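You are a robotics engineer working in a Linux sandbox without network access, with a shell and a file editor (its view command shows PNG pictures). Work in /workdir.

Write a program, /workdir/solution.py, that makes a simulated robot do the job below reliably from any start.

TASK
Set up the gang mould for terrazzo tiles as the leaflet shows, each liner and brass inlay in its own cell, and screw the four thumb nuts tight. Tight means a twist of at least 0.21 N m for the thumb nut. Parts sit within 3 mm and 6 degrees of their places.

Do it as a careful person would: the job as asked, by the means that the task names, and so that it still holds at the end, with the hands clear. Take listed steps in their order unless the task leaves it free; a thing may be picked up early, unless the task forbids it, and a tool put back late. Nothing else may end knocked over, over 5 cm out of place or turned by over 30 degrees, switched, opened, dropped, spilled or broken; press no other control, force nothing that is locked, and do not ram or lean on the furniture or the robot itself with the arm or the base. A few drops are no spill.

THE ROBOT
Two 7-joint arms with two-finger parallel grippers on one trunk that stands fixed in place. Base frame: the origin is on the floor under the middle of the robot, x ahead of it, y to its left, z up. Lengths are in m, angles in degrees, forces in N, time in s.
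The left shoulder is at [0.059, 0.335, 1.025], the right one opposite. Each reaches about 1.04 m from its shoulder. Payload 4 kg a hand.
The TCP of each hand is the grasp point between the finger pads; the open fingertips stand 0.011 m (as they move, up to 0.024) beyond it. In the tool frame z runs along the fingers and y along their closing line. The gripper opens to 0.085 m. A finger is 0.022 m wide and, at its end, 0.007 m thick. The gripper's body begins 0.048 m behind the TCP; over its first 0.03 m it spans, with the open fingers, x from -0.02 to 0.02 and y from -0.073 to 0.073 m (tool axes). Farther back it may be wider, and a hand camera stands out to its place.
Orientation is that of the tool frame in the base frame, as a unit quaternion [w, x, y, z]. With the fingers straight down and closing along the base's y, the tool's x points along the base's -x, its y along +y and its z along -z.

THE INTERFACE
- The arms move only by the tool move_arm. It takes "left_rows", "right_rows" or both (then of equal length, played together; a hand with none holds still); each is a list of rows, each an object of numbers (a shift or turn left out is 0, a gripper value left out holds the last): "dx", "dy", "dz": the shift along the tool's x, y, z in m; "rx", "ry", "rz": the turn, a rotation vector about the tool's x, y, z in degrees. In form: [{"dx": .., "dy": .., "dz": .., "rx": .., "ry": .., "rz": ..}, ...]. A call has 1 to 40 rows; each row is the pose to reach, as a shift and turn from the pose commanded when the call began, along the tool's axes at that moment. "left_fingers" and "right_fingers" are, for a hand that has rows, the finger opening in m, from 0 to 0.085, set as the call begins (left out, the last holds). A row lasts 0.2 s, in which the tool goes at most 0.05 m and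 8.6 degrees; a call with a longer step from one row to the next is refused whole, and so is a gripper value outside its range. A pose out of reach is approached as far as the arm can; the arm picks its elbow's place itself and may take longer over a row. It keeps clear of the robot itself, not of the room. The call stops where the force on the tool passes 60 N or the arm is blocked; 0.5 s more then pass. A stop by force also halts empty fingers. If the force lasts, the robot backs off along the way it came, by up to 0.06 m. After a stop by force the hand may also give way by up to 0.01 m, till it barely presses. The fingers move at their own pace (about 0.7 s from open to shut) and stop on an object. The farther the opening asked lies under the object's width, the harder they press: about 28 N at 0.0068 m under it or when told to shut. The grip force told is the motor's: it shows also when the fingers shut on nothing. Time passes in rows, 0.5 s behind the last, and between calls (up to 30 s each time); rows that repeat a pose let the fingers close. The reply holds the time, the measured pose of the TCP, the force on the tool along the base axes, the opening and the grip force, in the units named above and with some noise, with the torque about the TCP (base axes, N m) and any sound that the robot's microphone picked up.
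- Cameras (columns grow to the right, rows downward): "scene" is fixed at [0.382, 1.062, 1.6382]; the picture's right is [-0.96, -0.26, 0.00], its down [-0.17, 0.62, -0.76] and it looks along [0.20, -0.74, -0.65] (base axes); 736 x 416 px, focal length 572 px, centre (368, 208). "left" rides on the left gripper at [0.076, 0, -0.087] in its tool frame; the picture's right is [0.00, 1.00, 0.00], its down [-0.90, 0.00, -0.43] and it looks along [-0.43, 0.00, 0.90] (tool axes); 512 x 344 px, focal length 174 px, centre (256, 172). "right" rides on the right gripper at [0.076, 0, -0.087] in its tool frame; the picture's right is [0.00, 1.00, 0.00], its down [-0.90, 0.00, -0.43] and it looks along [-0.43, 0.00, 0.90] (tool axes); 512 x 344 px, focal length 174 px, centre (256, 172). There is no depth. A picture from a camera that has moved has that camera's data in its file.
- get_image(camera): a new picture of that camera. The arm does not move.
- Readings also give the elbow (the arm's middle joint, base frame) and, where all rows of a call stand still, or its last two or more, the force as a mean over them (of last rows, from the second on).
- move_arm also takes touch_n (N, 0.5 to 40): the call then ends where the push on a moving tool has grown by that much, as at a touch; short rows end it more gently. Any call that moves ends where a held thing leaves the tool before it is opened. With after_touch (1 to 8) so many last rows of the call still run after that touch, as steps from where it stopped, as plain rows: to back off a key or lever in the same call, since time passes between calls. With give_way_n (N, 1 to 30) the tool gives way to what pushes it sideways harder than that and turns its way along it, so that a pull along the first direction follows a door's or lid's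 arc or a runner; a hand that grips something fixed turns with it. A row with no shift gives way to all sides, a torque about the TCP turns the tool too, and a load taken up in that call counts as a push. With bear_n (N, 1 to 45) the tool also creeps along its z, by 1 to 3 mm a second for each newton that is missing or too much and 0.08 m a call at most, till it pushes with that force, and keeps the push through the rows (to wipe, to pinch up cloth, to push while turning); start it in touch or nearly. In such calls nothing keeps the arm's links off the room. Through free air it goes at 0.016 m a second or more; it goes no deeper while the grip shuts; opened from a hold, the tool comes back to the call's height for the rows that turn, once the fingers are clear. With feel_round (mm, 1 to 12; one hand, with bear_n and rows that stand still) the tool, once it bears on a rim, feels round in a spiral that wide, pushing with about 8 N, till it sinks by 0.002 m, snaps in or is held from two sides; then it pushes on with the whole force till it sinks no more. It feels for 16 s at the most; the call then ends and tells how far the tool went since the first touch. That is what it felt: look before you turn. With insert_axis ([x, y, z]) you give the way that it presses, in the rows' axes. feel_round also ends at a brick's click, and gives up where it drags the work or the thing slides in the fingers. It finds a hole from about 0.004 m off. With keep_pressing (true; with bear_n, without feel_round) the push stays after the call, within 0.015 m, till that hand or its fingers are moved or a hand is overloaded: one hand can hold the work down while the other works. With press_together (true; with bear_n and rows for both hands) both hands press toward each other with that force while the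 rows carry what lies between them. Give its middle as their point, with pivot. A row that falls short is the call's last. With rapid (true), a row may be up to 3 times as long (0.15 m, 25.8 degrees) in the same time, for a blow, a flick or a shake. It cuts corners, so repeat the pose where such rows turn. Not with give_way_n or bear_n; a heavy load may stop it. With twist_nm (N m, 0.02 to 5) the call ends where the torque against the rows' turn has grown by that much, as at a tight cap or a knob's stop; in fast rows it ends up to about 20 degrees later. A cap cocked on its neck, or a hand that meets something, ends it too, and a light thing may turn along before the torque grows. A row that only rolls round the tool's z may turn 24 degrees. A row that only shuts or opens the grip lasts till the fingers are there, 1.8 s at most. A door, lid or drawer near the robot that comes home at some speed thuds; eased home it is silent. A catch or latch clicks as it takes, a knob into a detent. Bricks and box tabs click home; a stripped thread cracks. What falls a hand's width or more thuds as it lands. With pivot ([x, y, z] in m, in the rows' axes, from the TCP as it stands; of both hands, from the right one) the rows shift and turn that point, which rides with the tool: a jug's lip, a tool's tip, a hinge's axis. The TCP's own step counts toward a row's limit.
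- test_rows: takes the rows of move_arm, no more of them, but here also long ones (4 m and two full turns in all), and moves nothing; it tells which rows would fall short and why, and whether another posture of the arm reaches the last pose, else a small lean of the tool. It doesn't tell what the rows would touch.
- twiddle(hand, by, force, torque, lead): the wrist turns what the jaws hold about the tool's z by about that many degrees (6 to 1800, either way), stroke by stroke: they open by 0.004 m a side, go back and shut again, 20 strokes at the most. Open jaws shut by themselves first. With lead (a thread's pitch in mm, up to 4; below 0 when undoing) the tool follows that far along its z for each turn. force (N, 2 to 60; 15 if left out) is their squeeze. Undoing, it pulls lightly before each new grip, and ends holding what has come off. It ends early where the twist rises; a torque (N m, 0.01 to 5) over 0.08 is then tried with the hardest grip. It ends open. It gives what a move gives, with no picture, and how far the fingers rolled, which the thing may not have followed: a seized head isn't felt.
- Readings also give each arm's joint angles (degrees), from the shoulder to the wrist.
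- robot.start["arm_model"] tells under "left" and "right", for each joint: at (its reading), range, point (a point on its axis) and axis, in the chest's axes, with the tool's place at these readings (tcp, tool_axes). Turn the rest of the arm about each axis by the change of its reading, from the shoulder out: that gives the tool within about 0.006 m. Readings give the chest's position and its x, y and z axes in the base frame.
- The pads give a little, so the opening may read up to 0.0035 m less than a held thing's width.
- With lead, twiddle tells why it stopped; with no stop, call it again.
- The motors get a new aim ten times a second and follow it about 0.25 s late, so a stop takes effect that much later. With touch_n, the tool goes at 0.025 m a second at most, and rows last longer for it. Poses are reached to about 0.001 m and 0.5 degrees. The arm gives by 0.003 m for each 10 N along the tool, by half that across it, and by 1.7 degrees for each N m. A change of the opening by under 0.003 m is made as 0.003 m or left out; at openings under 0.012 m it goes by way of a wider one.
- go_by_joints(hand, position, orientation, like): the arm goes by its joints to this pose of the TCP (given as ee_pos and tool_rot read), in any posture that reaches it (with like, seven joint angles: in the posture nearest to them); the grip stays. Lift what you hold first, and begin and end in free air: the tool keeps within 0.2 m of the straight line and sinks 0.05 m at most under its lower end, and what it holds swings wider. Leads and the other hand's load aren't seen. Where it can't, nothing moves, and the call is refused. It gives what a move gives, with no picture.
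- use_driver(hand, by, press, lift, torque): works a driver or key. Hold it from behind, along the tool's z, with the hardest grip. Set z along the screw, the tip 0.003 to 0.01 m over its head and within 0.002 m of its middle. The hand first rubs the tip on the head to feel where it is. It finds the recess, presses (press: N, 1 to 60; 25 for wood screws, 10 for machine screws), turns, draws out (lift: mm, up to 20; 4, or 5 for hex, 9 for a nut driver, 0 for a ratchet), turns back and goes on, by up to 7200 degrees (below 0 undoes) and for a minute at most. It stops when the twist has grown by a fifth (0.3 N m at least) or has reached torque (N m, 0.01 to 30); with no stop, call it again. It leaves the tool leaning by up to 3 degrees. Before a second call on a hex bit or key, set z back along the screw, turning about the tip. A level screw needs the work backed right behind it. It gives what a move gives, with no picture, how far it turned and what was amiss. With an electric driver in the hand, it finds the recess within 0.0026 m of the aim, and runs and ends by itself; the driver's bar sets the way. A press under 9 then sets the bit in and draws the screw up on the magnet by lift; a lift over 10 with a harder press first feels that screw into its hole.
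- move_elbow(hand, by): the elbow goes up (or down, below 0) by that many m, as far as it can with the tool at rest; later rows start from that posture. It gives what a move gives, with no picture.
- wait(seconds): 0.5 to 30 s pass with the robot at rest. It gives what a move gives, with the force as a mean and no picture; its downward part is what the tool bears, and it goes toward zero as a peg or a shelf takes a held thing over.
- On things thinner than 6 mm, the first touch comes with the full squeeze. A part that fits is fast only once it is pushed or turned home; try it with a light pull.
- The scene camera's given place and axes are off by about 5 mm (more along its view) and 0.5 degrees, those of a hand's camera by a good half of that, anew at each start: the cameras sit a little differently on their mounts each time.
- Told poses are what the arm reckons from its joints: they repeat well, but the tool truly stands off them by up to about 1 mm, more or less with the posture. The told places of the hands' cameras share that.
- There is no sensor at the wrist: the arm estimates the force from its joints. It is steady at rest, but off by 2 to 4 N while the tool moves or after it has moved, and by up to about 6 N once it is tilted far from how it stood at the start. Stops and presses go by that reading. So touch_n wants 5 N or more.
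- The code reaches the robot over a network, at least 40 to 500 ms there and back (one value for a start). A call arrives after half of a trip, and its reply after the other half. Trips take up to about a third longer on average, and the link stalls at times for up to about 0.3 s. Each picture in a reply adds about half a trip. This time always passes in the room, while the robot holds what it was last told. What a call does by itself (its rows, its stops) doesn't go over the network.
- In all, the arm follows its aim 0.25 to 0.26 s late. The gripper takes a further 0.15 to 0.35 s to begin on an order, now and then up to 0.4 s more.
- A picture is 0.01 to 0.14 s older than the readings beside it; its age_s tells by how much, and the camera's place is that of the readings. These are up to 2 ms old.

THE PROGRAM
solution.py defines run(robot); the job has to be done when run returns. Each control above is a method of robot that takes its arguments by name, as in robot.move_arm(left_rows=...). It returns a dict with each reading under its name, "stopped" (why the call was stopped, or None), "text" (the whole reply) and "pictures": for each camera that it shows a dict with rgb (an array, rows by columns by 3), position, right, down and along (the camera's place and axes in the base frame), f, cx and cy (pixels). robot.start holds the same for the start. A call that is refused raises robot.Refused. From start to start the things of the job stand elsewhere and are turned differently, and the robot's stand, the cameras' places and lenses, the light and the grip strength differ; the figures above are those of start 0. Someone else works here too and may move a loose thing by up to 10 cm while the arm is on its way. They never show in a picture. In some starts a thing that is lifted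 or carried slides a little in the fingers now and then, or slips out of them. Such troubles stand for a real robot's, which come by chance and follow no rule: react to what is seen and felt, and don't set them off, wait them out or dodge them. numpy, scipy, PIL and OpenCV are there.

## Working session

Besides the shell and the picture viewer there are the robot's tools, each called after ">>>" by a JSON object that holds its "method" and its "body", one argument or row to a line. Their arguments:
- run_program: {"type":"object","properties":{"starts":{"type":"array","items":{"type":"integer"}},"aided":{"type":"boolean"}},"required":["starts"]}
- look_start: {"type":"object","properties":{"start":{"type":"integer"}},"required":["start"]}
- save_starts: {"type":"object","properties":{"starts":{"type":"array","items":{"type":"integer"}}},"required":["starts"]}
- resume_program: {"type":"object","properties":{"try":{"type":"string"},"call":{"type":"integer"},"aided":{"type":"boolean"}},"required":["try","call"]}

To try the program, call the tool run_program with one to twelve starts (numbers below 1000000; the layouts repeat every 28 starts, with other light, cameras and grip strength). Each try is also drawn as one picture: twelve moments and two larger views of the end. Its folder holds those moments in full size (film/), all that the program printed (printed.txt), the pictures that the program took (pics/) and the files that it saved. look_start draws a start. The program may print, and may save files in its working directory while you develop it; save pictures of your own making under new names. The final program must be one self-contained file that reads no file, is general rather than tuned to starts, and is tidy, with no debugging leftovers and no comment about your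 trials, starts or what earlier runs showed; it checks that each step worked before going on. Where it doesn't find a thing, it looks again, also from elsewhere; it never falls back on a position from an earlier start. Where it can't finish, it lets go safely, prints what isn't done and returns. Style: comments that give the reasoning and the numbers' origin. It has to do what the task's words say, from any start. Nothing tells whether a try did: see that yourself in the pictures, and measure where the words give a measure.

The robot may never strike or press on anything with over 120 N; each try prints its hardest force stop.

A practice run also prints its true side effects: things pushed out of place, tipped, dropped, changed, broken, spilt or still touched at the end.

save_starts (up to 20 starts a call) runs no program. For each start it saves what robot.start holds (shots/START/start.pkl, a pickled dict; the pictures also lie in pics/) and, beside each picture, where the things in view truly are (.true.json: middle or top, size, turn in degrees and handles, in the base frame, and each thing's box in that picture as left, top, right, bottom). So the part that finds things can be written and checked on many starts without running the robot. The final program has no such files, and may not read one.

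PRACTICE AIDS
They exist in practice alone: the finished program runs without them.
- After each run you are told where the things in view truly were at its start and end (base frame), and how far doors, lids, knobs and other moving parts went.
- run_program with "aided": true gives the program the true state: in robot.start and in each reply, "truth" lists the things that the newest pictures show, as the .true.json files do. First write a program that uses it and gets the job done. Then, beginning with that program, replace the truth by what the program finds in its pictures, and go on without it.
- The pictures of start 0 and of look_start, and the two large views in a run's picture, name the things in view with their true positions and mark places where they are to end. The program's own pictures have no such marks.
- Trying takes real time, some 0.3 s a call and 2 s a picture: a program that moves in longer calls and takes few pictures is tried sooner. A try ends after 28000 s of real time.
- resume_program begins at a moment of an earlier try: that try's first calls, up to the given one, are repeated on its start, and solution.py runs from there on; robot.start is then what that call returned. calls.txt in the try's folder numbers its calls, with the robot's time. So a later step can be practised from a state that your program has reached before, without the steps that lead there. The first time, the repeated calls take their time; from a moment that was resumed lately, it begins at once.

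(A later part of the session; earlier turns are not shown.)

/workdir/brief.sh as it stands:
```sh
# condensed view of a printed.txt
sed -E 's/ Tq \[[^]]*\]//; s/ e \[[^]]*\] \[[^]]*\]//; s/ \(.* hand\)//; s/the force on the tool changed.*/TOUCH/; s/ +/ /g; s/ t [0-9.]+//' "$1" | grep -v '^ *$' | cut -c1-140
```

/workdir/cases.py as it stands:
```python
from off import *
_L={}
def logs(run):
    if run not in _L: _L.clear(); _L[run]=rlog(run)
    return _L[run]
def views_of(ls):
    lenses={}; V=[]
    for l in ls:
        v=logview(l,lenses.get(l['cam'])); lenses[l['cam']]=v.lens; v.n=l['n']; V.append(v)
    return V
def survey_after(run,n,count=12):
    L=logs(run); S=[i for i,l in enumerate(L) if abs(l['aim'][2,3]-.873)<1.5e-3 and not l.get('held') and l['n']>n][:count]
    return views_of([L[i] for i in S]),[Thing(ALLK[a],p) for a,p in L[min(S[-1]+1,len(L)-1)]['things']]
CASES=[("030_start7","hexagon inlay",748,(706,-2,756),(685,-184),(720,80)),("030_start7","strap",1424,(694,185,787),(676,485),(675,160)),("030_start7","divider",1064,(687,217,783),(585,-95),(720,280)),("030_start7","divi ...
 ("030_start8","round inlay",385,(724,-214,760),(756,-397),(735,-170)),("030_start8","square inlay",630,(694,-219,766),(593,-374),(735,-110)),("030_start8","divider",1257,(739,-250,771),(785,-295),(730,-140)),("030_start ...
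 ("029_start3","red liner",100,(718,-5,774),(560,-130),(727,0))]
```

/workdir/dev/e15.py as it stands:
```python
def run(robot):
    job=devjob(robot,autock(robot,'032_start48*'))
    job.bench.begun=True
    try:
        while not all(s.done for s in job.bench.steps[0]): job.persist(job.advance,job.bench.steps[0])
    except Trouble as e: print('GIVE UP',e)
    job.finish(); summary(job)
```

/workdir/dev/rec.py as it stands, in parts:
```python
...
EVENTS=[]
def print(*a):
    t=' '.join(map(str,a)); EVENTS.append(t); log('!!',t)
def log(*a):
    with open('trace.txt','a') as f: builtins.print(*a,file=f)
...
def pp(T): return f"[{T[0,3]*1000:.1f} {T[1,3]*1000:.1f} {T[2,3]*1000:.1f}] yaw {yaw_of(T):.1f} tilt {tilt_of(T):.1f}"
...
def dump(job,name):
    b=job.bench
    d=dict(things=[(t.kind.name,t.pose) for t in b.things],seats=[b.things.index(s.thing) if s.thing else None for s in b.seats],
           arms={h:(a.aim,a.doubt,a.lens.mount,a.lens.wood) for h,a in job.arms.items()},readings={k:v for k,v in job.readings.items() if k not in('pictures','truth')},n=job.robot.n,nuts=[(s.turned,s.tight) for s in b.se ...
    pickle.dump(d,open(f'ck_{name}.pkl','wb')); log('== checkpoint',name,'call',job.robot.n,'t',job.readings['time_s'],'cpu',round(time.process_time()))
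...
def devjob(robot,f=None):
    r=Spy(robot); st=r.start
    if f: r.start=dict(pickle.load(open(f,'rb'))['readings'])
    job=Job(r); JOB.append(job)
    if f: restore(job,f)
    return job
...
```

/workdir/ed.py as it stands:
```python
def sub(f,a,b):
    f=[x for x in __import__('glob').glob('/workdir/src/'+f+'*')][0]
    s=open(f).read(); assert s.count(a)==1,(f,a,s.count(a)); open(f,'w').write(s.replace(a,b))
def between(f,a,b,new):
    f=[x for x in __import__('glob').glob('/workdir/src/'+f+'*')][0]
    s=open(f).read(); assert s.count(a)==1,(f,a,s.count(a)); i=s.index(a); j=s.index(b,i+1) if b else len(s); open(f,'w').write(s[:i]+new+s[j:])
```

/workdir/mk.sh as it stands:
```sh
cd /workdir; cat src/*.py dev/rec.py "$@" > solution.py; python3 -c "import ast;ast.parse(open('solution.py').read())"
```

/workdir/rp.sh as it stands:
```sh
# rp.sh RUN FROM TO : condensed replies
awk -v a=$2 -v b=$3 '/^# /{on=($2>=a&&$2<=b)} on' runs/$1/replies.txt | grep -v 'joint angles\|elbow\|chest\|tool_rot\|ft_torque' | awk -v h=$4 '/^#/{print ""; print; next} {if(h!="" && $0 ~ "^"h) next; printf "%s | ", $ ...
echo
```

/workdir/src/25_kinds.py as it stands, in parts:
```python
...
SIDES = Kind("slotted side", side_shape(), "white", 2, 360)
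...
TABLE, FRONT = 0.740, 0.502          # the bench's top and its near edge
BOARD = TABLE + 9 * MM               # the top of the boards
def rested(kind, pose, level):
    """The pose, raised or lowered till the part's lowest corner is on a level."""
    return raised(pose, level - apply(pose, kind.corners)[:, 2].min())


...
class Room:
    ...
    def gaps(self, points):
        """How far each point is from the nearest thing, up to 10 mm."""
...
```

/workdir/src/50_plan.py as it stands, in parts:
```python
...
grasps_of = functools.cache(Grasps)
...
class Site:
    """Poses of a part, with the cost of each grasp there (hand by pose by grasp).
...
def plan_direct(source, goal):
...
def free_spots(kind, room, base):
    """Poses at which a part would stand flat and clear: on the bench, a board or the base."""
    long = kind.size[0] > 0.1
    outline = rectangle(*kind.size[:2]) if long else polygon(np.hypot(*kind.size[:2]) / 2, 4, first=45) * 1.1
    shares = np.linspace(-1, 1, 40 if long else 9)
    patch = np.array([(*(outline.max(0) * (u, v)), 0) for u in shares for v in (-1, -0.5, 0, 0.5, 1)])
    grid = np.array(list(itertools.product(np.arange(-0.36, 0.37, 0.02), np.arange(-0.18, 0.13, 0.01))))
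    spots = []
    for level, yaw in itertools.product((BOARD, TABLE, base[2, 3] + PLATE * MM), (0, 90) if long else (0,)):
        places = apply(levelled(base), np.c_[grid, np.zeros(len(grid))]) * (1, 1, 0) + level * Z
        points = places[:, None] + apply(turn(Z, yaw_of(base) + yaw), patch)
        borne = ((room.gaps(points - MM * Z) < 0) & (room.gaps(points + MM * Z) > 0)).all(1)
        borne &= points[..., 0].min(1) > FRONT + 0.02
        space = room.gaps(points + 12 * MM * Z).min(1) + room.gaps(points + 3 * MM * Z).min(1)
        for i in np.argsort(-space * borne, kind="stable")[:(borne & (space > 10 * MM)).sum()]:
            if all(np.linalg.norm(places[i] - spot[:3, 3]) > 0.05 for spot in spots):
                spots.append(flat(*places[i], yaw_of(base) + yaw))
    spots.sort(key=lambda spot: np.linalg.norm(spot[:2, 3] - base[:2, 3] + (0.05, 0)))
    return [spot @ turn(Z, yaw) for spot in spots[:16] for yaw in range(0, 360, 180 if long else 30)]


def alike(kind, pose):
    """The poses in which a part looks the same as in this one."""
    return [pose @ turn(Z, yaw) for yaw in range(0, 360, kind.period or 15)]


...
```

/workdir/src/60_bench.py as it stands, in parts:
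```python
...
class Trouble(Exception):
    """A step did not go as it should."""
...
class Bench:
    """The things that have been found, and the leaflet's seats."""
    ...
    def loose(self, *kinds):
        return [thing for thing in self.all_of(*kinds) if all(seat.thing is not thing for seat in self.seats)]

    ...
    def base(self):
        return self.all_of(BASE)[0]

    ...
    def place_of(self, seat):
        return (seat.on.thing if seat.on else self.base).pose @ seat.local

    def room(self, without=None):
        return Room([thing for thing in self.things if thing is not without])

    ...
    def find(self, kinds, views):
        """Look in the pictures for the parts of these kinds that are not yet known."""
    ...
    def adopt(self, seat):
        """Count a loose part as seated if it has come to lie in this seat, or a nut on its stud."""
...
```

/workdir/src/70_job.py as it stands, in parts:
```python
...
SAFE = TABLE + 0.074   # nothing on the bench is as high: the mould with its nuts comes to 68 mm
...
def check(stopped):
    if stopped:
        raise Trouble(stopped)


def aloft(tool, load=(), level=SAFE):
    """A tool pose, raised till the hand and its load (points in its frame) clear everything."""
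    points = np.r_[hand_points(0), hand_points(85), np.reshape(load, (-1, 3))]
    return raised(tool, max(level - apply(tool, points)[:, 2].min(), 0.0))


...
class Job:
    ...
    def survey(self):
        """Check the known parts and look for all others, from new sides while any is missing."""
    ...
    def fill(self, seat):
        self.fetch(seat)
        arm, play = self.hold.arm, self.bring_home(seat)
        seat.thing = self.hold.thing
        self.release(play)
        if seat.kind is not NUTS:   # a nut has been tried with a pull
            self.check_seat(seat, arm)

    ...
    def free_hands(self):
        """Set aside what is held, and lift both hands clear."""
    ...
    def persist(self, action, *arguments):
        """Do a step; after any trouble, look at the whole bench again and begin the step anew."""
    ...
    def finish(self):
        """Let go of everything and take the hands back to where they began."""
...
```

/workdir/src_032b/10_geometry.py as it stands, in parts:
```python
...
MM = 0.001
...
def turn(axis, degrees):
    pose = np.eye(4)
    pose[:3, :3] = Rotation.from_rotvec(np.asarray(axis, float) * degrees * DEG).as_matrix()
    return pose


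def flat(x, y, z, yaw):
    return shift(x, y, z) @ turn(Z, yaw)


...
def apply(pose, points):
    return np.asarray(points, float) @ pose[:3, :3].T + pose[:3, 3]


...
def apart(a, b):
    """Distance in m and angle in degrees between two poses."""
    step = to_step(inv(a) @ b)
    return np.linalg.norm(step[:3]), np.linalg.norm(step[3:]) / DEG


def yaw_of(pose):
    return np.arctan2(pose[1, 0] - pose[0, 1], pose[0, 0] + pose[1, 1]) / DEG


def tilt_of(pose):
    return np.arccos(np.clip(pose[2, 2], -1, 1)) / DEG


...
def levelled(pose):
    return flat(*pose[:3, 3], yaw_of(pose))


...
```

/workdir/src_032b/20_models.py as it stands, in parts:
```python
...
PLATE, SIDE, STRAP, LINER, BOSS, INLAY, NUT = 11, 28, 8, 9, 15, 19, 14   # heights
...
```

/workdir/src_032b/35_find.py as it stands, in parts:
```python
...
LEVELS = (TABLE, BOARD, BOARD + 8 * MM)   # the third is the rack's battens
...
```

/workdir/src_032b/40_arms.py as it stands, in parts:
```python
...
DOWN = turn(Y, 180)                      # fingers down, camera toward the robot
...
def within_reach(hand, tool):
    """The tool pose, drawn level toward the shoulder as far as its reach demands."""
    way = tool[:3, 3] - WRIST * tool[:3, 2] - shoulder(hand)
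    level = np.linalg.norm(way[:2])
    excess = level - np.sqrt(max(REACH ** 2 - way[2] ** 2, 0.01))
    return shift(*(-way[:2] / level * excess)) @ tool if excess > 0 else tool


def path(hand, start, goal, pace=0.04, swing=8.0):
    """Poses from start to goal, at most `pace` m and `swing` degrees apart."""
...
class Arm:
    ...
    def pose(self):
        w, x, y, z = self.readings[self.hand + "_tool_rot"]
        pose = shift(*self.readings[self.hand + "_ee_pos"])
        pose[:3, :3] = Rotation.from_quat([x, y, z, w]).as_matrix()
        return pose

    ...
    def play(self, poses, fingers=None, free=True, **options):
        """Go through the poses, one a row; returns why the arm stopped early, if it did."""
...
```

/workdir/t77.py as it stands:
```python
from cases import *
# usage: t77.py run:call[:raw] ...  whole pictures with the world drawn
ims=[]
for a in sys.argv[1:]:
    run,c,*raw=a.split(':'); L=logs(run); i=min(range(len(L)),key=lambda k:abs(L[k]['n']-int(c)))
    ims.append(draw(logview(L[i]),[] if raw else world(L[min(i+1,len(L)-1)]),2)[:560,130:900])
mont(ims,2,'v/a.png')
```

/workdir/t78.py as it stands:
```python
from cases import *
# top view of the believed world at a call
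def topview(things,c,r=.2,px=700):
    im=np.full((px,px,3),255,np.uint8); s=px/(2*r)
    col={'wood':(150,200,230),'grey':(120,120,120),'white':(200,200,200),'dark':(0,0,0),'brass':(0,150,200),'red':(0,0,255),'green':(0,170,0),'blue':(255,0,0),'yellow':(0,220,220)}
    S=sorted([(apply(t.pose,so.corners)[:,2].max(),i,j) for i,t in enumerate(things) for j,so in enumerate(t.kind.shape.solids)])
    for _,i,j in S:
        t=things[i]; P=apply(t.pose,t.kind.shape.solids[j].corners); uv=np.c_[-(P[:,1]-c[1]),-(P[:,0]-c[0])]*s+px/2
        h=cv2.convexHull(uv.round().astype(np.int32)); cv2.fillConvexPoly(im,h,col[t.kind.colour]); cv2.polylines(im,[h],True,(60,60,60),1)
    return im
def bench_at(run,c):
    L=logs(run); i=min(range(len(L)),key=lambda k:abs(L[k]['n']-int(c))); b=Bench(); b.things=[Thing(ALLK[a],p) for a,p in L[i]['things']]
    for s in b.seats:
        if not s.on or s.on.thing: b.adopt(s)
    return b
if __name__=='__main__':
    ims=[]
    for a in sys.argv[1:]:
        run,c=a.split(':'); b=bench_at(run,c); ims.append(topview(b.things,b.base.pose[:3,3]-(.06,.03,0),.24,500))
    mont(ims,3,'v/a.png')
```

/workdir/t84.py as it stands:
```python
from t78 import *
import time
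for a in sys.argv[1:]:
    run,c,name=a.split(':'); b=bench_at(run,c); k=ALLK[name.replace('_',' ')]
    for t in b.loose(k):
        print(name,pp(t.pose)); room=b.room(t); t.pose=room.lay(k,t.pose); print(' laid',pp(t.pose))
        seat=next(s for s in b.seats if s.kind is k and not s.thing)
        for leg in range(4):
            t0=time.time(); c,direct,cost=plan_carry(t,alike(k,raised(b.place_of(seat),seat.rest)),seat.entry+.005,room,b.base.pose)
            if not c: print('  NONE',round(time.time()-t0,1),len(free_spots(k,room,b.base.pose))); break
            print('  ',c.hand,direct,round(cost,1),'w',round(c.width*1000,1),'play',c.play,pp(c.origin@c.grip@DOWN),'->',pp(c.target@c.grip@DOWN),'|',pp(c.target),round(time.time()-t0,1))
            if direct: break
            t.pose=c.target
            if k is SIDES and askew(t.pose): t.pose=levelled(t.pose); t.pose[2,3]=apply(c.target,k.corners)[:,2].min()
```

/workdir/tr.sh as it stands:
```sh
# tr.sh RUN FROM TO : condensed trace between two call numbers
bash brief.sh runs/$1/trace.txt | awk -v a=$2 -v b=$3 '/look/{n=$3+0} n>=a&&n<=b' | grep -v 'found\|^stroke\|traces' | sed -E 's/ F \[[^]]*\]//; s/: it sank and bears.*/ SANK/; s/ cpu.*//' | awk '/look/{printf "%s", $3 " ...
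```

```bash
cd /workdir && bash tr.sh 033_start48 140 200 | cut -c1-200 | head -30; python3 t84.py 033_start48:175:slotted_side; python3 t78.py 033_start48:175
```

```text
143  confirm slotted side 0.59 [-0.04 0. -0.12 0. -0. -0. ]
gripped 28.0 l [733.7 123.1 793. ] w 28.0 31.8 
147  held 0.62 0.62 0.42 0.58 [ 0.19 0.07 -1.36 -0.03 0.39 0.03]
153  held 0.64 0.63 0.51 [ 0.11 0.02 -0.24 0.01 0.04 0.03]
set down -0.4 l [839.7 -92.7 774.3] w 28.0 33.0 
162 164 166  mould 0.42 0.49 2725 [-1.84 0.18 -0.62 0.01 0.06 -0.28]
 examined slotted side 0.39 0.55 [850.2 -63.6 740.0] yaw 92.4 tilt 0.0
169 171 173 175 177 179 184 186 188 190 192 194  mould 0.52 0.52 0.52 0.52 0.52 3952 [ 1.55 -0.43 -0.08 -0.07 -0.01 0.09]
197 199 
slotted_side [850.19 -63.60 740.00] yaw 92.42 tilt 0.00
 laid [850.19 -63.60 740.00] yaw 92.42 tilt 0.00
  NONE 7.7 30
```

View /workdir/v/a.png

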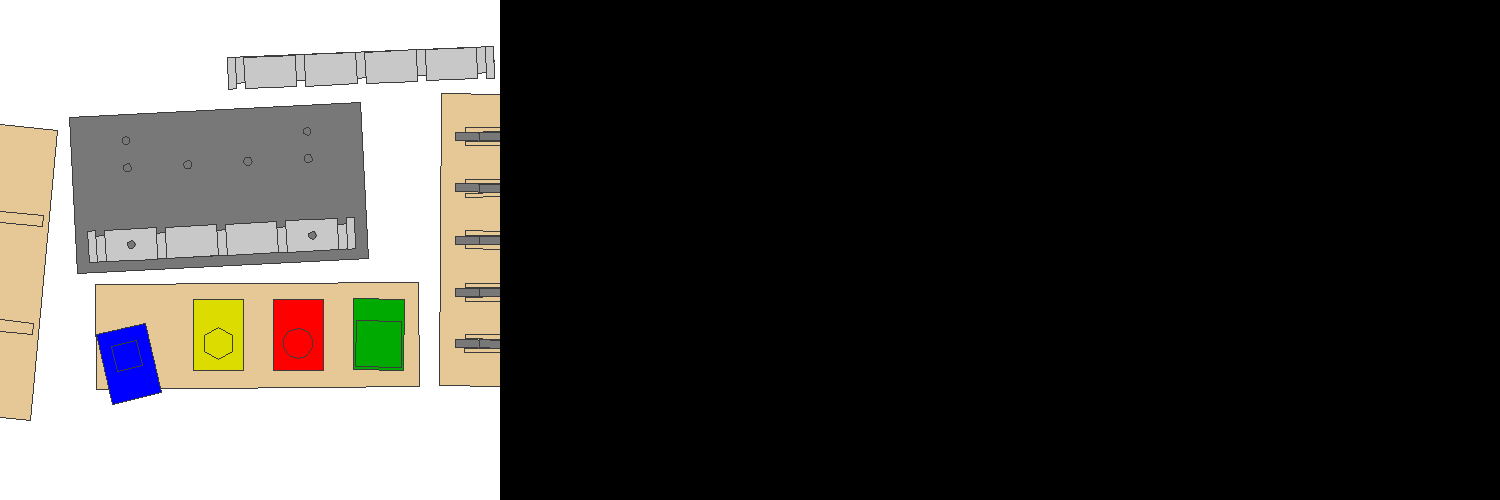

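```bash
cd /workdir && cat > p11.py <<'EOF'
from ed import *
between('50','''    kind, grasps = thing.kind, grasps_of(thing.kind, True)
''','''    if kind is SIDES:   # no hand''','''    kind, grasps, upright = thing.kind, grasps_of(thing.kind, True), grasps_of(thing.kind, False)
    spots = free_spots(kind, room, base)
    onward = (Site(upright, spots, room).costs + upright.costs).min((0, 2))   # it has to be taken again
    spots = [spot for spot, cost in zip(spots, onward) if cost < onward.min() + 3]
    source, goal = Site(grasps, alike(kind, thing.pose), room), Site(grasps, spots, room)
    direct = plan_direct(source, goal) if spots else None
    if direct or not spots:
        return direct
''')
EOF
python3 p11.py; python3 t84.py 032_start48:150:slotted_side; cat > dev/drop.py <<'EOF'
RNG=np.random.default_rng(0); WANT=[False]; TRUTH=[]
_travel=Job.travel
def travel(self,arm,goal,fingers=None):
    if self.hold and self.hold.arm is arm and WANT[0] and apart(arm.aim,goal)[0]>.05:
        WANT[0]=False; load=self.hold.load
        start,end=(within_reach(arm.hand,aloft(t,load)) for t in (arm.aim,goal))
        across=[aloft(p,load,SAFE-.003) for p in path(arm.hand,start,end)]
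        check(arm.play(path(arm.hand,arm.aim,start,.02)))
        k=int(RNG.integers(len(across)))
        if k: check(arm.play(across[:k]))
        arm.play((across[k:]+[end]*3)[:3],self.hold.width+.012); arm.play([arm.aim],0.0,free=False)
        raise Trouble('TEST DROP of %s at %d/%d'%(self.hold.thing.kind.name,k,len(across)))
    _travel(self,arm,goal,fingers)
Job.travel=travel
_examine=Bench.examine
def examine(self,kind,point,views):
    r=_examine(self,kind,point,views)
    T=[t for t in JOB[0].robot.last.get('truth') or [] if kind.name.split()[-1] in t['name']]
    p=apply(r[1],r[2].middle)
    t=min(T,key=lambda t:np.linalg.norm(p-t['centre']),default=None)
    log('!!   ex',JOB[0].robot.n,r[2].name,round(r[0],2),(p*1000).round(),'tilt %.0f'%tilt_of(r[1]),'true',t and (t['name'][:3],((t['centre']-p)*1000).round().tolist(),t['tilt']))
    return r
Bench.examine=examine
def run(robot):
    global RNG
    RNG=np.random.default_rng(int(robot.start['left_ee_pos'][0]*1e4)+SEED)
    job=devjob(robot)
    try:
        job.persist(job.begin); job.persist(job.slide_base); dump(job,'base')
        for i,seat in enumerate(job.bench.seats):
            if seat.on and not seat.on.thing: continue
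            WANT[0]=RNG.random()<PROB.get(seat.kind.name.split()[-1],0)
            for attempt in range(4):
                try:
                    if attempt: job.free_hands(); job.survey()
                    if not job.bench.loose(seat.kind) and attempt>1: break
                    if not job.bench.adopt(seat): job.fill(seat)
                    break
                except (Trouble,robot.Refused) as e: print(f"{job.readings['time_s']:.0f} s #{job.robot.n}:",e)
            dump(job,i)
            if not seat.thing:
                print('GAVE UP',seat.name); job.free_hands()
                if not job.bench.loose(seat.kind): seat.kind.count-=1
    except Exception:
        import traceback; traceback.print_exc(file=sys.stdout)
    job.finish()
    builtins.print('seats',sum(bool(s.thing) for s in job.bench.seats),'cpu',round(time.process_time()),[e for e in EVENTS if 'GAVE' in e])
EOF
bash mk.sh dev/e15.py
```

```text
slotted_side [749.90 95.58 766.18] yaw -85.24 tilt 90.00
 laid [749.90 95.58 766.10] yaw -85.24 tilt 90.00
  NONE 16.2 24
```

>>> {"method": "resume_program", "body": {
  "try": "032_start48",
  "call": 140,
  "aided": true
}}

```text
start 48: the program ran to its end; ended at 668 s after 134 calls; force stops 0; side effects: none; picture: runs/034_start48/film.png
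truly, at the start (base frame, m): gang mould base middle [0.746, 0.066, 0.767], turned -91.0 degrees; slotted side middle [0.672, 0.263, 0.771], turned 174.0 degrees; clamp strap middle [0.669, 0.447, 0.761], turned -5.0 degrees; slotted side middle [0.659, 0.333, 0.771], turned -5.0 degrees; clamp strap middle [0.664, 0.39, 0.761], turned -5.0 degrees; divider middle [0.585, -0.195, 0.77], turned -90.0 degrees; divider middle [0.635, -0.195, 0.77], turned -90.0 degrees; divider middle [0.685, -0.195, 0.77], turned -90.0 degrees; divider middle [0.735, -0.195, 0.77], turned -90.0 degrees; divider middle [0.785, -0.195, 0.77], turned -90.0 degrees; round inlay middle [0.759, -0.298, 0.758], turned -97.0 degrees; red liner middle [0.594, -0.005, 0.756], turned -90.0 degrees; square inlay middle [0.532, -0.219, 0.755], turned -7.0 degrees; blue liner middle [0.566, 0.159, 0.756], turned 103.0 degrees; green liner middle [0.594, -0.083, 0.755], turned -90.0 degrees; hexagon inlay middle [0.584, -0.28, 0.758], turned -83.0 degrees
truly, at the end (base frame, m): gang mould base middle [0.735, 0.07, 0.767], turned -87.0 degrees; slotted side middle [0.736, 0.094, 0.766], turned 95.0 degrees; clamp strap middle [0.669, 0.447, 0.761], turned -5.0 degrees; slotted side middle [0.685, 0.068, 0.765], turned -87.0 degrees; clamp strap middle [0.664, 0.39, 0.761], turned -5.0 degrees; divider middle [0.585, -0.195, 0.77], turned -90.0 degrees; divider middle [0.735, -0.195, 0.77], turned -90.0 degrees; divider middle [0.785, -0.195, 0.77], turned -90.0 degrees; round inlay middle [0.759, -0.298, 0.758], turned -97.0 degrees; red liner middle [0.594, -0.005, 0.756], turned -90.0 degrees; square inlay middle [0.532, -0.219, 0.755], turned -7.0 degrees; blue liner middle [0.566, 0.159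, 0.756], turned 103.0 degrees; green liner middle [0.594, -0.083, 0.755], turned -90.0 degrees; yellow liner middle [0.593, 0.073, 0.756], turned -90.0 degrees; thumb nut middle [0.62, -0.403, 0.747], turned -115.0 degrees; thumb nut middle [0.65, -0.348, 0.756], turned -90.0 degrees
resuming /workdir/runs/032_start48/ck_1.pkl 0.1
seats 1 tight 0 calls 274 cpu 131
347 s: no way was found to bring the slotted side, pin side
396 s: no way was found to bring the slotted side, pin side
455 s: no way was found to bring the slotted side, pin side
514 s: no way was found to bring the slotted side, pin side
575 s: no way was found to bring the slotted side, pin side
636 s: no way was found to bring the slotted side, pin side
GIVE UP no way was found to bring the slotted side, pin side
```

```bash
cd /workdir && cat > t88.py <<'EOF'
from t78 import *
b=bench_at('032_start48',150); t=b.loose(SIDES)[0]; room=b.room(t); k=SIDES
spots=free_spots(k,room,b.base.pose); up=grasps_of(k,False); G=grasps_of(k,True)
on=(Site(up,spots,room).costs+up.costs).min((0,2))
src=Site(G,[t.pose],room)
for s,c in list(zip(spots,on))[::2]:
    tip=[rested(k,s@turn(Z,y)@turn(X,r),s[2,3]) for y in (0,180) for r in (-33,33)]; S=Site(G,tip,room)
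    z=np.isclose(G.widths,.028)
    print(pp(s),round(c,1),np.isfinite(S.costs[:,:,z]).sum(2).tolist(),plan_direct(src,S) is not None)
cv2.imwrite('v/a.png',topview(b.things,b.base.pose[:3,3],.55,900)[250:700])
EOF
python3 t88.py
```

```text
[724.91 69.96 751.00] yaw -86.79 tilt 0.00 0.3 [[24, 0, 0, 24], [21, 0, 0, 21]] False
[835.86 56.14 740.00] yaw -86.79 tilt 0.00 inf [[17, 0, 0, 17], [20, 0, 0, 20]] False
[832.50 116.05 740.00] yaw -86.79 tilt 0.00 inf [[19, 0, 0, 19], [16, 0, 0, 16]] False
[849.20 -3.20 740.00] yaw -86.79 tilt 0.00 inf [[19, 0, 0, 19], [15, 0, 0, 15]] False
[839.13 176.51 740.00] yaw -86.79 tilt 0.00 inf [[12, 0, 0, 12], [11, 0, 0, 11]] False
[784.90 -106.96 740.00] yaw 3.21 tilt 0.00 0.5 [[0, 20, 20, 0], [27, 3, 3, 27]] False
[852.55 -63.11 740.00] yaw -86.79 tilt 0.00 inf [[16, 0, 0, 16], [16, 0, 0, 16]] True
[835.77 236.42 740.00] yaw -86.79 tilt 0.00 inf [[15, 0, 0, 15], [4, 0, 0, 4]] False
[855.91 -123.02 740.00] yaw -86.79 tilt 0.00 inf [[13, 0, 0, 13], [12, 0, 0, 12]] False
[842.40 296.89 740.00] yaw -86.79 tilt 0.00 inf [[7, 0, 0, 7], [2, 0, 0, 2]] False
[859.27 -182.92 740.00] yaw -86.79 tilt 0.00 inf [[4, 0, 0, 4], [12, 0, 0, 12]] False
[862.63 -242.83 740.00] yaw -86.79 tilt 0.00 inf [[2, 0, 0, 2], [8, 0, 0, 8]] False
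```

View /workdir/v/a.png

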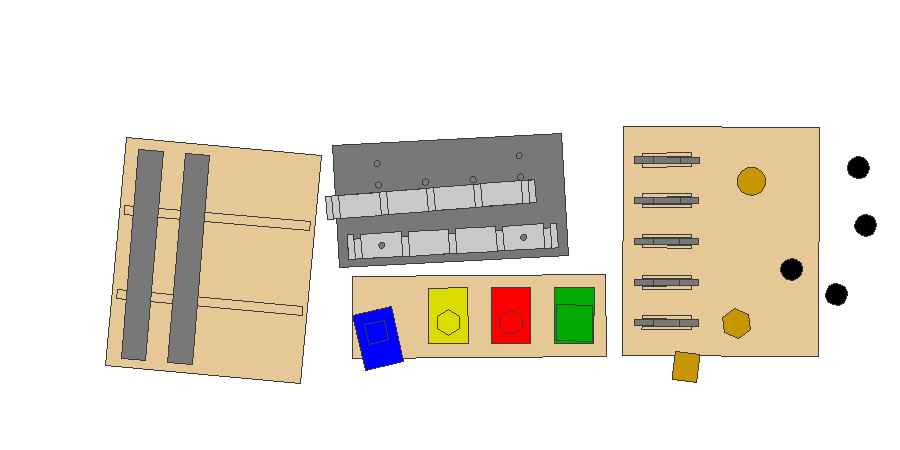

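```bash
cd /workdir && cat > p12.py <<'EOF'
from ed import *
sub('50','''    """Poses at which a part would stand flat and clear: on the bench, a board or the base."""''',
'''    """Poses at which a part would stand flat and clear: on the bench, a board, the rack or the base."""''')
between('50','''    for level, yaw in itertools.product((BOARD, TABLE''','''        borne &= points''','''    for level, yaw in itertools.product((base[2, 3] + PLATE * MM, *LEVELS[::-1]), (0, 90) if long else (0,)):
        places = apply(levelled(base), np.c_[grid, np.zeros(len(grid))]) * (1, 1, 0) + level * Z
        points = places[:, None] + apply(turn(Z, yaw_of(base) + yaw), patch)
        across = (room.gaps(points - MM * Z) < 0).reshape(len(grid), len(shares), -1).all(2)
        # A bar need only be borne somewhere toward each end.
        borne = across[:, :15].any(1) & across[:, -15:].any(1) if long else across.all(1)
        borne &= (room.gaps(points + MM * Z) > 0).all(1)
''')
EOF
python3 p12.py; python3 t88.py;  python3 t84.py 032_start48:150:slotted_side 032_start43:50:slotted_side
```

```text
[724.91 69.96 751.00] yaw -86.79 tilt 0.00 0.3 [[24, 0, 0, 24], [21, 0, 0, 21]] False
[729.39 -9.92 751.00] yaw -86.79 tilt 0.00 0.9 [[23, 0, 0, 23], [20, 0, 0, 20]] False
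[835.86 56.14 740.00] yaw -86.79 tilt 0.00 inf [[17, 0, 0, 17], [20, 0, 0, 20]] False
[832.50 116.05 740.00] yaw -86.79 tilt 0.00 inf [[19, 0, 0, 19], [16, 0, 0, 16]] False
[849.20 -3.20 740.00] yaw -86.79 tilt 0.00 inf [[19, 0, 0, 19], [15, 0, 0, 15]] False
[839.13 176.51 740.00] yaw -86.79 tilt 0.00 inf [[12, 0, 0, 12], [11, 0, 0, 11]] False
[784.90 -106.96 740.00] yaw 3.21 tilt 0.00 0.5 [[0, 20, 20, 0], [27, 3, 3, 27]] False
[852.55 -63.11 740.00] yaw -86.79 tilt 0.00 inf [[16, 0, 0, 16], [16, 0, 0, 16]] True
[835.77 236.42 740.00] yaw -86.79 tilt 0.00 inf [[15, 0, 0, 15], [4, 0, 0, 4]] False
[660.44 326.75 757.00] yaw 3.21 tilt 0.00 0.2 [[39, 45, 45, 39], [17, 0, 0, 17]] True
[855.91 -123.02 740.00] yaw -86.79 tilt 0.00 inf [[13, 0, 0, 13], [12, 0, 0, 12]] False
[842.40 296.89 740.00] yaw -86.79 tilt 0.00 inf [[7, 0, 0, 7], [2, 0, 0, 2]] False
[859.27 -182.92 740.00] yaw -86.79 tilt 0.00 inf [[4, 0, 0, 4], [12, 0, 0, 12]] False
[862.63 -242.83 740.00] yaw -86.79 tilt 0.00 inf [[2, 0, 0, 2], [8, 0, 0, 8]] False
slotted_side [749.90 95.58 766.18] yaw -85.24 tilt 90.00
 laid [749.90 95.58 766.10] yaw -85.24 tilt 90.00
   left False 14.8 w 28.0 play 0.006 [733.62 122.32 792.00] yaw 94.76 tilt 0.00 -> [631.70 339.26 791.07] yaw -176.79 tilt 57.00 | [660.44 326.75 765.22] yaw 3.21 tilt 33.00 10.7
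   left False 16.1 w 30.2 play 0.006 [661.60 326.82 793.59] yaw -176.79 tilt 5.00 -> [724.84 71.11 787.59] yaw -86.79 tilt 5.00 | [724.91 69.96 751.00] yaw 93.21 tilt 0.00 10.7
   left True 9.5 w 30.2 play 0.0016 [725.27 63.51 788.25] yaw 93.21 tilt 40.00 -> [785.18 66.86 788.25] yaw 93.21 tilt 40.00 | [784.82 73.31 751.00] yaw 93.21 tilt 0.00 10.7
slotted_side [700.62 265.38 757.00] yaw -0.42 tilt 0.00
 laid [700.62 265.38 757.00] yaw -0.42 tilt 0.00
   left False 4.8 w 30.2 play 0.006 [700.62 265.38 785.73] yaw 179.58 tilt 0.00 -> [717.42 96.01 779.73] yaw -83.92 tilt 0.00 | [717.42 96.01 751.00] yaw 96.08 tilt 0.00 10.3
   left True 2.3 w 30.2 play 0.006 [716.83 101.62 782.05] yaw 96.08 tilt 30.00 -> [788.55 89.15 782.05] yaw 96.08 tilt 30.00 | [789.15 83.54 751.00] yaw 96.08 tilt 0.00 0.0
slotted_side [701.17 322.11 757.00] yaw -0.43 tilt 0.00
 laid [701.17 322.11 757.00] yaw -0.43 tilt 0.00
  NONE 10.7 24
```

```bash
cd /workdir && cat > p13.py <<'EOF'
from ed import *
between('50','''        across = (room.gaps(points - MM''','''    spots.sort(''','''        borne = (room.gaps(points - MM * Z) < 0).reshape(len(grid), len(shares), -1).all(2)
        # A bar need only be borne somewhere toward each end.
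        firm = borne[:, :15].any(1) & borne[:, -15:].any(1) if long else borne.all(1)
        firm &= points[..., 0].min(1) > FRONT + 0.02
        finds = []
        for i in np.flatnonzero(firm):
            space = room.gaps(points[i] + np.array([[3 * Z], [12 * Z]]) * MM).min(1).sum()
            finds += [(space + 0.01 * borne[i].mean(), places[i])] * (space > 10 * MM)
        for _, place in sorted(finds, key=lambda find: -round(find[0], 4)):
            if all(np.linalg.norm(place - spot[:3, 3]) > 0.05 for spot in spots):
                spots.append(flat(*place, yaw_of(base) + yaw))
''')
sub('50','(base[2, 3] + PLATE * MM, *LEVELS[::-1])','(BOARD, TABLE, base[2, 3] + PLATE * MM, LEVELS[2])')
EOF
python3 p13.py; sed -i 's/(space > 10 \* MM)$/bool(space > 10 * MM)/' src/50_plan.py;  python3 t84.py 032_start48:150:slotted_side 032_start43:50:slotted_side; python3 t71.py runs/032_start43/ck_2.pkl 1
```

```text
slotted_side [749.90 95.58 766.18] yaw -85.24 tilt 90.00
 laid [749.90 95.58 766.10] yaw -85.24 tilt 90.00
   left False 14.8 w 28.0 play 0.006 [733.62 122.32 792.00] yaw 94.76 tilt 0.00 -> [631.70 339.26 791.07] yaw -176.79 tilt 57.00 | [660.44 326.75 765.22] yaw 3.21 tilt 33.00 4.0
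   left False 16.6 w 30.2 play 0.006 [675.42 327.59 792.73] yaw -176.79 tilt 0.00 -> [724.07 84.93 784.73] yaw -86.79 tilt 0.00 | [724.91 69.96 749.00] yaw 93.21 tilt 0.00 3.6
   left True 9.5 w 30.2 play 0.0016 [725.27 63.51 786.25] yaw 93.21 tilt 40.00 -> [785.18 66.86 788.25] yaw 93.21 tilt 40.00 | [784.82 73.31 751.00] yaw 93.21 tilt 0.00 3.6
slotted_side [700.62 265.38 757.00] yaw -0.42 tilt 0.00
 laid [700.62 265.38 757.00] yaw -0.42 tilt 0.00
   left False 4.9 w 30.2 play 0.006 [701.54 265.37 786.59] yaw 179.58 tilt 5.00 -> [719.44 77.04 778.59] yaw -83.92 tilt 5.00 | [719.54 76.12 749.00] yaw 96.08 tilt 0.00 3.3
   left True 2.3 w 30.2 play 0.006 [718.94 81.74 780.05] yaw 96.08 tilt 30.00 -> [788.55 89.15 782.05] yaw 96.08 tilt 30.00 | [789.15 83.54 751.00] yaw 96.08 tilt 0.00 0.0
slotted_side [701.17 322.11 757.00] yaw -0.43 tilt 0.00
 laid [701.17 322.11 757.00] yaw -0.43 tilt 0.00
  NONE 3.4 24
divider (0.63 -0.27) r25>65/6 2s | (0.62 0.06) l0>0/2 r45>45/6 7s | (0.67 -0.27) r25>25/4 l25>65/7 5s | (0.62 -0.35) r25>65/5 1s
thumb nut (0.57 -0.34) r30>60/11 3s | (0.74 -0.30) l50>40/7 l50>40/5 7s | (0.57 -0.17) l50>40/5 2s | (0.62 -0.16) r0>0/1 r50>40/5 7s
red liner (0.60 -0.34) l51>40/5 r65>25/5 9s | (0.64 0.02) l25>65/4 r65>25/5 8s | (0.82 -0.37) r25>65/4 l65>25/5 8s | (0.78 -0.27) r40>50/4 l35>55/7 9s
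green liner (0.64 0.03) l25>65/4 r65>25/5 7s | (0.56 0.09) l25>65/4 r65>25/5 6s | (0.81 -0.11) NONE 4s | (0.64 -0.38) r25>65/4 l65>25/5 6s
square inlay (0.69 -0.25) r35>55/7 3s | (0.58 -0.32) r35>55/6 2s | (0.64 0.09) l0>0/1 l50>40/4 8s | (0.61 -0.02) l50>40/4 2s
hexagon inlay (0.61 -0.21) NONE 4s | (0.62 -0.26) r25>65/9 2s | (0.69 -0.36) r50>40/4 2s | (0.62 -0.27) r30>60/7 2s
round inlay (0.67 -0.36) r45>45/5 5s | (0.61 0.03) r50>40/3 6s | (0.64 -0.25) r30>60/8 4s | (0.57 0.11) l50>40/4 4s
```

```bash
cd /workdir && cat > p14.py <<'EOF'
from ed import *
sub('50','''        borne = (room.gaps(points - MM * Z) < 0).reshape(len(grid), len(shares), -1).all(2)
''','''        gaps = room.gaps(points)
        borne = (gaps < 0.5 * MM).reshape(len(grid), len(shares), -1).all(2)
''')
sub('50','''        firm &= points[..., 0].min(1) > FRONT + 0.02
''','''        firm &= (gaps.min(1) > -0.5 * MM) & (points[..., 0].min(1) > FRONT + 0.02)
''')
EOF
python3 p14.py;  python3 t84.py 032_start48:150:slotted_side 032_start43:50:slotted_side; bash mk.sh dev/e15.py
```

```text
slotted_side [749.90 95.58 766.18] yaw -85.24 tilt 90.00
 laid [749.90 95.58 766.10] yaw -85.24 tilt 90.00
   left False 14.8 w 28.0 play 0.006 [733.62 122.32 792.00] yaw 94.76 tilt 0.00 -> [631.70 339.26 791.07] yaw -176.79 tilt 57.00 | [660.44 326.75 765.22] yaw 3.21 tilt 33.00 3.7
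   left False 16.1 w 30.2 play 0.006 [661.60 326.82 793.59] yaw -176.79 tilt 5.00 -> [724.84 71.11 787.59] yaw -86.79 tilt 5.00 | [724.91 69.96 751.00] yaw 93.21 tilt 0.00 3.5
   left True 9.5 w 30.2 play 0.0016 [725.27 63.51 788.25] yaw 93.21 tilt 40.00 -> [785.18 66.86 788.25] yaw 93.21 tilt 40.00 | [784.82 73.31 751.00] yaw 93.21 tilt 0.00 3.6
slotted_side [700.62 265.38 757.00] yaw -0.42 tilt 0.00
 laid [700.62 265.38 757.00] yaw -0.42 tilt 0.00
   left False 4.9 w 30.2 play 0.006 [701.54 265.37 786.59] yaw 179.58 tilt 5.00 -> [719.44 77.04 780.59] yaw -83.92 tilt 5.00 | [719.54 76.12 751.00] yaw 96.08 tilt 0.00 3.2
   left True 2.3 w 30.2 play 0.006 [718.94 81.74 782.05] yaw 96.08 tilt 30.00 -> [788.55 89.15 782.05] yaw 96.08 tilt 30.00 | [789.15 83.54 751.00] yaw 96.08 tilt 0.00 0.0
slotted_side [701.17 322.11 757.00] yaw -0.43 tilt 0.00
 laid [701.17 322.11 757.00] yaw -0.43 tilt 0.00
  NONE 3.2 22
```

>>> {"method": "resume_program", "body": {
  "try": "032_start48",
  "call": 140,
  "aided": true
}}

```text
start 48: the program ran to its end; ended at 793 s after 214 calls; force stops 0; side effects: none; picture: runs/035_start48/film.png
truly, at the start (base frame, m): gang mould base middle [0.746, 0.066, 0.767], turned -91.0 degrees; slotted side middle [0.672, 0.263, 0.771], turned 174.0 degrees; clamp strap middle [0.669, 0.447, 0.761], turned -5.0 degrees; slotted side middle [0.659, 0.333, 0.771], turned -5.0 degrees; clamp strap middle [0.664, 0.39, 0.761], turned -5.0 degrees; divider middle [0.585, -0.195, 0.77], turned -90.0 degrees; divider middle [0.635, -0.195, 0.77], turned -90.0 degrees; divider middle [0.685, -0.195, 0.77], turned -90.0 degrees; divider middle [0.735, -0.195, 0.77], turned -90.0 degrees; divider middle [0.785, -0.195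, 0.77], turned -90.0 degrees; round inlay middle [0.759, -0.298, 0.758], turned -97.0 degrees; red liner middle [0.594, -0.005, 0.756], turned -90.0 degrees; square inlay middle [0.532, -0.219, 0.755], turned -7.0 degrees; blue liner middle [0.566, 0.159, 0.756], turned 103.0 degrees; green liner middle [0.594, -0.083, 0.755], turned -90.0 degrees; hexagon inlay middle [0.584, -0.28, 0.758], turned -83.0 degrees
truly, at the end (base frame, m): gang mould base middle [0.735, 0.07, 0.767], turned -87.0 degrees; slotted side middle [0.663, 0.327, 0.771], turned -177.0 degrees; clamp strap middle [0.669, 0.447, 0.761], turned -5.0 degrees; slotted side middle [0.685, 0.068, 0.765], turned -87.0 degrees; clamp strap middle [0.664, 0.391, 0.761], turned -5.0 degrees; divider middle [0.585, -0.195, 0.77], turned -90.0 degrees; divider middle [0.735, -0.195, 0.77], turned -90.0 degrees; divider middle [0.785, -0.195, 0.77], turned -90.0 degrees; round inlay middle [0.759, -0.298, 0.758], turned -97.0 degrees; red liner middle [0.594, -0.005, 0.756], turned -90.0 degrees; square inlay middle [0.532, -0.219, 0.755], turned -7.0 degrees; blue liner middle [0.566, 0.159, 0.756], turned 103.0 degrees; yellow liner middle [0.593, 0.073, 0.756], turned -90.0 degrees; thumb nut middle [0.62, -0.403, 0.747], turned -115.0 degrees; thumb nut middle [0.65, -0.348, 0.756], turned -90.0 degrees; thumb nut middle [0.775, -0.429, 0.747], turned -91.0 degrees
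resuming /workdir/runs/032_start48/ck_1.pkl 0.1
seats 1 tight 0 calls 354 cpu 89
444 s: the slotted side did not get down to its spot
511 s: no way was found to bring the slotted side, pin side
558 s: no way was found to bring the slotted side, pin side
607 s: no way was found to bring the slotted side, pin side
659 s: no way was found to bring the slotted side, pin side
756 s: the slotted side did not get down to its spot
GIVE UP the slotted side did not get down to its spot
```

```bash
cd /workdir && bash tr.sh 035_start48 140 400 | cut -c1-200 | grep -v '^[0-9 ]*$' | head -60; grep -n 'set down\|^!!' runs/035_start48/trace.txt | cut -c1-250
```

```text
142  confirm slotted side 0.61 [ 0.28 -0. 0.04 0. -0.04 -0. ]
gripped 28.0 l [733.7 122.6 791.4] w 28.0 32.3 
146  held 0.7 0.7 0.7 0.59 [ 0.43 -0.01 -0.28 0.02 0.54 -0.18]
151  held 0.57 0.57 0.2 [ 0.18 0.1 -0.4 0.01 -0.68 0.09]
set down -0.0 l [631.7 339.5 790.8] w 28.0 32.9 
159 161 165  examined slotted side 0.53 0.53 [660.9 335.4 757.2] yaw -0.4 tilt 0.0
 plan slotted side, pin side left False 16.15 -5.0 30.2 6.0 0.0 0.0
167  confirm slotted side 0.81 0.71 [ 0.17 -0.02 0.34 -0. 0. -0.09]
gripped 30.2 l [662.3 335.7 793.7] w 30.0 33.2 
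171  held 0.72 0.74 0.64 [ 1.1 -0.09 0. 0.09 0.14 0.06]
176  held 0.78 0.78 0.64 [ 0.01 0.02 -0.2 0.03 -0.1 -0.01]
!! 444 s: the slotted side did not get down to its spot
184  held 0.51 0.54 0.49 0.6 [-0.2 0.05 -3.46 0.06 -0.02 0.09]
186  held 0.76 0.69 0.6 [ 0.01 0. -0.04 0.03 -0.01 0.01]
set down 0.1 l [663.5 327.1 797.2] w 30.0 32.3 11: TOUCH
192 196 198 200 202 204 207 209 211 213 215 217  mould 0.54 0.54 0.54 0.54 0.54 3960 [-0.06 -0.3 0.08 -0.05 -0.02 -0.1 ]
220 222 224 226 228 230 233 235 237 239 241 243  mould 0.53 0.53 0.53 0.53 0.53 3963 [-0.19 0.11 0.05 -0.05 -0.02 -0.06]
246 248 250 252 254 256 259 261 263 265 267 269  mould 0.53 0.53 0.53 0.53 0.53 3939 [ 0.04 0.17 -0.01 -0.04 -0.02 -0.06]
272 274 276 278 280 282 287 289 291 293 295 297  mould 0.54 0.54 0.54 0.54 0.54 3947 [ 0.01 -0.03 0.06 -0.05 -0.02 0.13]
302 304 306 308 310 312 315 317 319 321 323 325  mould 0.54 0.54 0.54 0.54 0.54 3958 [ 0.15 -0.04 0.06 -0.05 -0.02 -0.06]
 plan slotted side, pin side left False 16.16 -5.0 30.2 6.0 0.0 0.0
328  confirm slotted side 0.8 0.69 [-0.02 0.17 0. 0. 0. -0. ]
gripped 30.2 l [663. 326.7 794.1] w 30.0 33.2 
332  held 0.69 0.69 0.62 [ 0.9 -0.08 0.07 0.09 0.2 -0.16]
337  held 0.79 0.79 0.63 [-0.04 0. -0.06 0.02 -0.1 0. ]
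!! 756 s: the slotted side did not get down to its spot
!! GIVE UP the slotted side did not get down to its spot
345  held 0.55 0.57 0.56 0.62 [-0.1 0.03 -3.27 0.09 0. 0.22]
347  held 0.76 0.76 0.6 [ 0.01 0. -0.03 0.04 -0.01 0. ]
set down 0.0 l [664.2 327. 797.3] w 30.0 32.9 11: TOUCH
10:set down -0.0 l [631.7 339.5 790.8] e [-0.   0.4  3. ] [-0.17  0.16  0.07] F [-1.8  1.9  3.7] Tq [-0.15, 0.27, 0.07] w 28.0 32.9 t 377.0  
24:!! 444 s: the slotted side did not get down to its spot
29:set down 0.1 l [663.5 327.1 797.2] e [0.8 0.3 0. ] [ 0.05 -0.13  0.13] F [-0.6 -0.1  1.5] Tq [-0.1, -0.16, 0.04] w 30.0 32.3 t 470.9  11 (left hand): the force on the tool changed by as muc 
43:!! 511 s: no way was found to bring the slotted side, pin side
57:!! 558 s: no way was found to bring the slotted side, pin side
71:!! 607 s: no way was found to bring the slotted side, pin side
85:!! 659 s: no way was found to bring the slotted side, pin side
107:!! 756 s: the slotted side did not get down to its spot
108:!! GIVE UP the slotted side did not get down to its spot
113:set down 0.0 l [664.2 327.  797.3] e [0.4 0.  0. ] [ 0.02 -0.09  0.02] F [-0.5  0.5 -0.9] Tq [-0.29, -0.1, 0.06] w 30.0 32.9 t 782.1  11 (left hand): the force on the tool changed by as muc 
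```

```bash
cd /workdir && bash rp.sh 035_start48 176 183 right | cut -c1-330; python3 t77.py 035_start48:176 035_start48:176:r
```

```text
# 176 get_image {'camera': 'left'} 
 taken | 
# 177 move_arm {'touch_n': 8, 'rows': (7, [1.5, -0.0, 18.7, -0.0, 0.1, 0.0])} 
 time_s: 442.0 | ee_pos: [0.7253, 0.0728, 0.7968] | force: [0.0, 0.3, 4.1] | width: 0.03 | force: 32.3 | left joints allow a turn about the tool's z of: [300.0, -70.0] | 
# 178 move_arm {'touch_n': 6, 'rows': (11, [0.8, 0.0, 9.0, 0.0, 0.0, 0.0])} 
 time_s: 444.1 | ee_pos: [0.7253, 0.0728, 0.7968] | force: [-0.1, -0.2, 3.4] | width: 0.03 | force: 32.7 | left joints allow a turn about the tool's z of: [300.0, -70.0] | stopped in row 7 (left hand): the force on the tool changed by as much as was asked; the commanded pose now lies on the row's line, as far along as the tool g
# 179 move_arm {'rows': (2, [-0.3, -0.0, -4.0, 0.0, 0.0, 0.0])} 
 time_s: 445.2 | ee_pos: [0.7247, 0.0738, 0.7998] | force: [-0.1, -0.3, -1.5] | width: 0.03 | force: 33.2 | left joints allow a turn about the tool's z of: [300.0, -70.0] | 
# 180 move_arm {'touch_n': 10, 'rows': (27, [-4.4, -0.1, -50.6, 0.0, -0.0, 0.0])} 
 time_s: 451.5 | ee_pos: [0.725, 0.0737, 0.8511] | force: [-0.1, -1.3, -2.9] | width: 0.03 | force: 32.2 | left joints allow a turn about the tool's z of: [300.0, -60.0] | 
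# 181 move_arm {'rows': (2, [0.0, 0.0, 0.0, 0.0, 0.0, 0.0])} 
 time_s: 452.7 | ee_pos: [0.725, 0.0737, 0.8509] | force: [-0.3, -1.3, -2.9] | mean force: [-0.09, -1.39, -2.83] | width: 0.03 | force: 32.9 | left joints allow a turn about the tool's z of: [300.0, -60.0] | 
# 182 move_arm {'rows': (13, [255.3, -47.7, -22.5, 7.8, 0.4, 89.7])} 
 time_s: 459.7 | ee_pos: [0.6633, 0.3259, 0.8509] | force: [-0.5, -0.7, -0.3] | width: 0.03 | force: 32.6 | left joints allow a turn about the tool's z of: [210.0, -190.0] | 
# 183 move_arm {'touch_n': 12, 'rows': (8, [2.4, -0.3, 32.3, -0.1, -0.0, -0.1])} 
 time_s: 462.8 | ee_pos: [0.663, 0.3262, 0.819] | force: [-0.7, -0.8, -0.9] | width: 0.03 | force: 32.8 | left joints allow a turn about the tool's z of: [210.0, -190.0] | 
```

View /workdir/v/a.png

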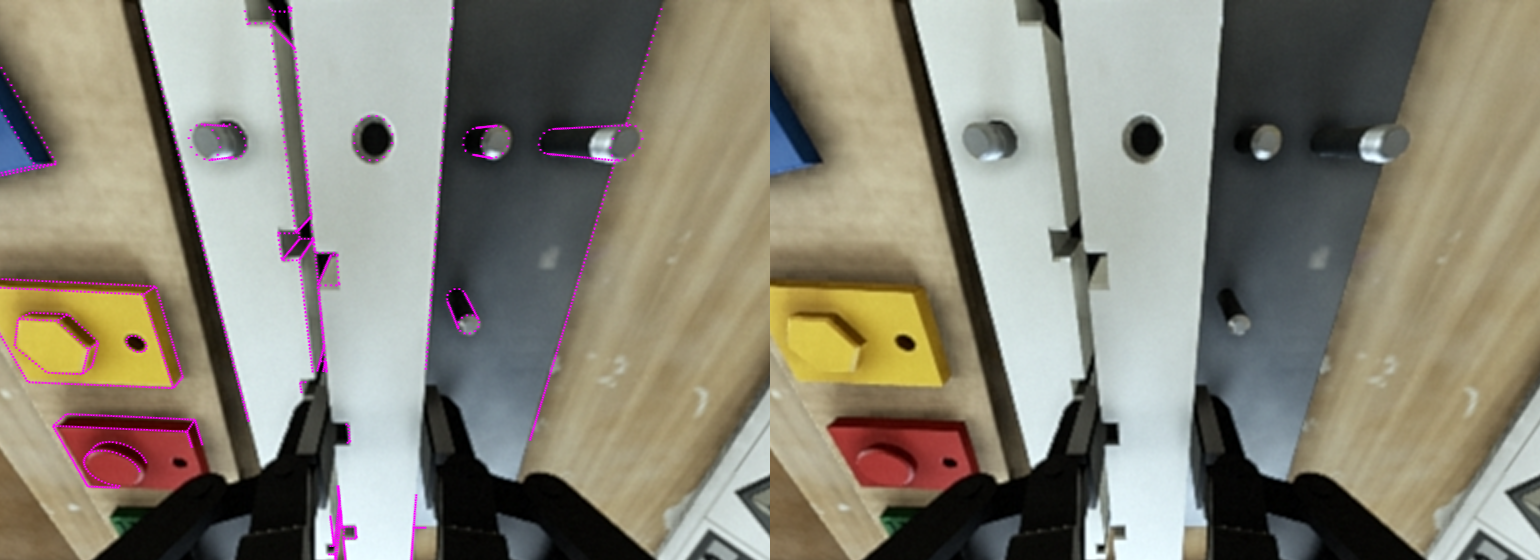

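```bash
cd /workdir && cat > t88.py <<'EOF'
from t78 import *
b=bench_at('035_start48',220); t=b.loose(SIDES)[0]; room=b.room(t); k=SIDES
spots=free_spots(k,room,b.base.pose); G=grasps_of(k,False)
seat=b.seats[0]; goal=Site(G,[b.place_of(seat)],room,seat.entry+.005); src=Site(G,[t.pose],room)
print(pp(t.pose),pp(b.place_of(seat)))
f=lambda c: 'None' if c is None else f'{c.hand} {c.cost:.1f} play {c.play} lean {tilt_of(c.origin@c.grip@DOWN):.0f} tw {yaw_of(c.origin@c.grip@DOWN):.0f}>{yaw_of(c.target@c.grip@DOWN):.0f}'
for s in spots:
    S=Site(G,[s],room); print(pp(s),f(plan_direct(src,S)),'|',f(plan_direct(S,goal)))
EOF
python3 t88.py | grep -v 'None | None'
```

```text
[662.03 326.81 757.00] yaw 3.36 tilt 0.00 [784.52 73.27 751.00] yaw 93.11 tilt 0.00
[724.60 70.01 751.00] yaw -86.89 tilt 0.00 left 4.5 play 0.006 lean 5 tw -177>93 | None
[724.60 70.01 751.00] yaw 93.11 tilt 0.00 left 4.6 play 0.006 lean 5 tw -177>-87 | left 9.5 play 0.0016 lean 40 tw 93>93
[727.86 10.10 751.00] yaw -86.89 tilt 0.00 left 5.0 play 0.006 lean 15 tw -177>93 | None
[727.86 10.10 751.00] yaw 93.11 tilt 0.00 left 5.5 play 0.006 lean 10 tw -177>-87 | None
[784.30 -107.01 740.00] yaw -176.89 tilt 0.00 None | left 2.9 play 0.006 lean 35 tw -177>93
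[660.56 326.92 757.00] yaw 3.11 tilt 0.00 left 0.4 play 0.006 lean 0 tw -177>-177 | None
```

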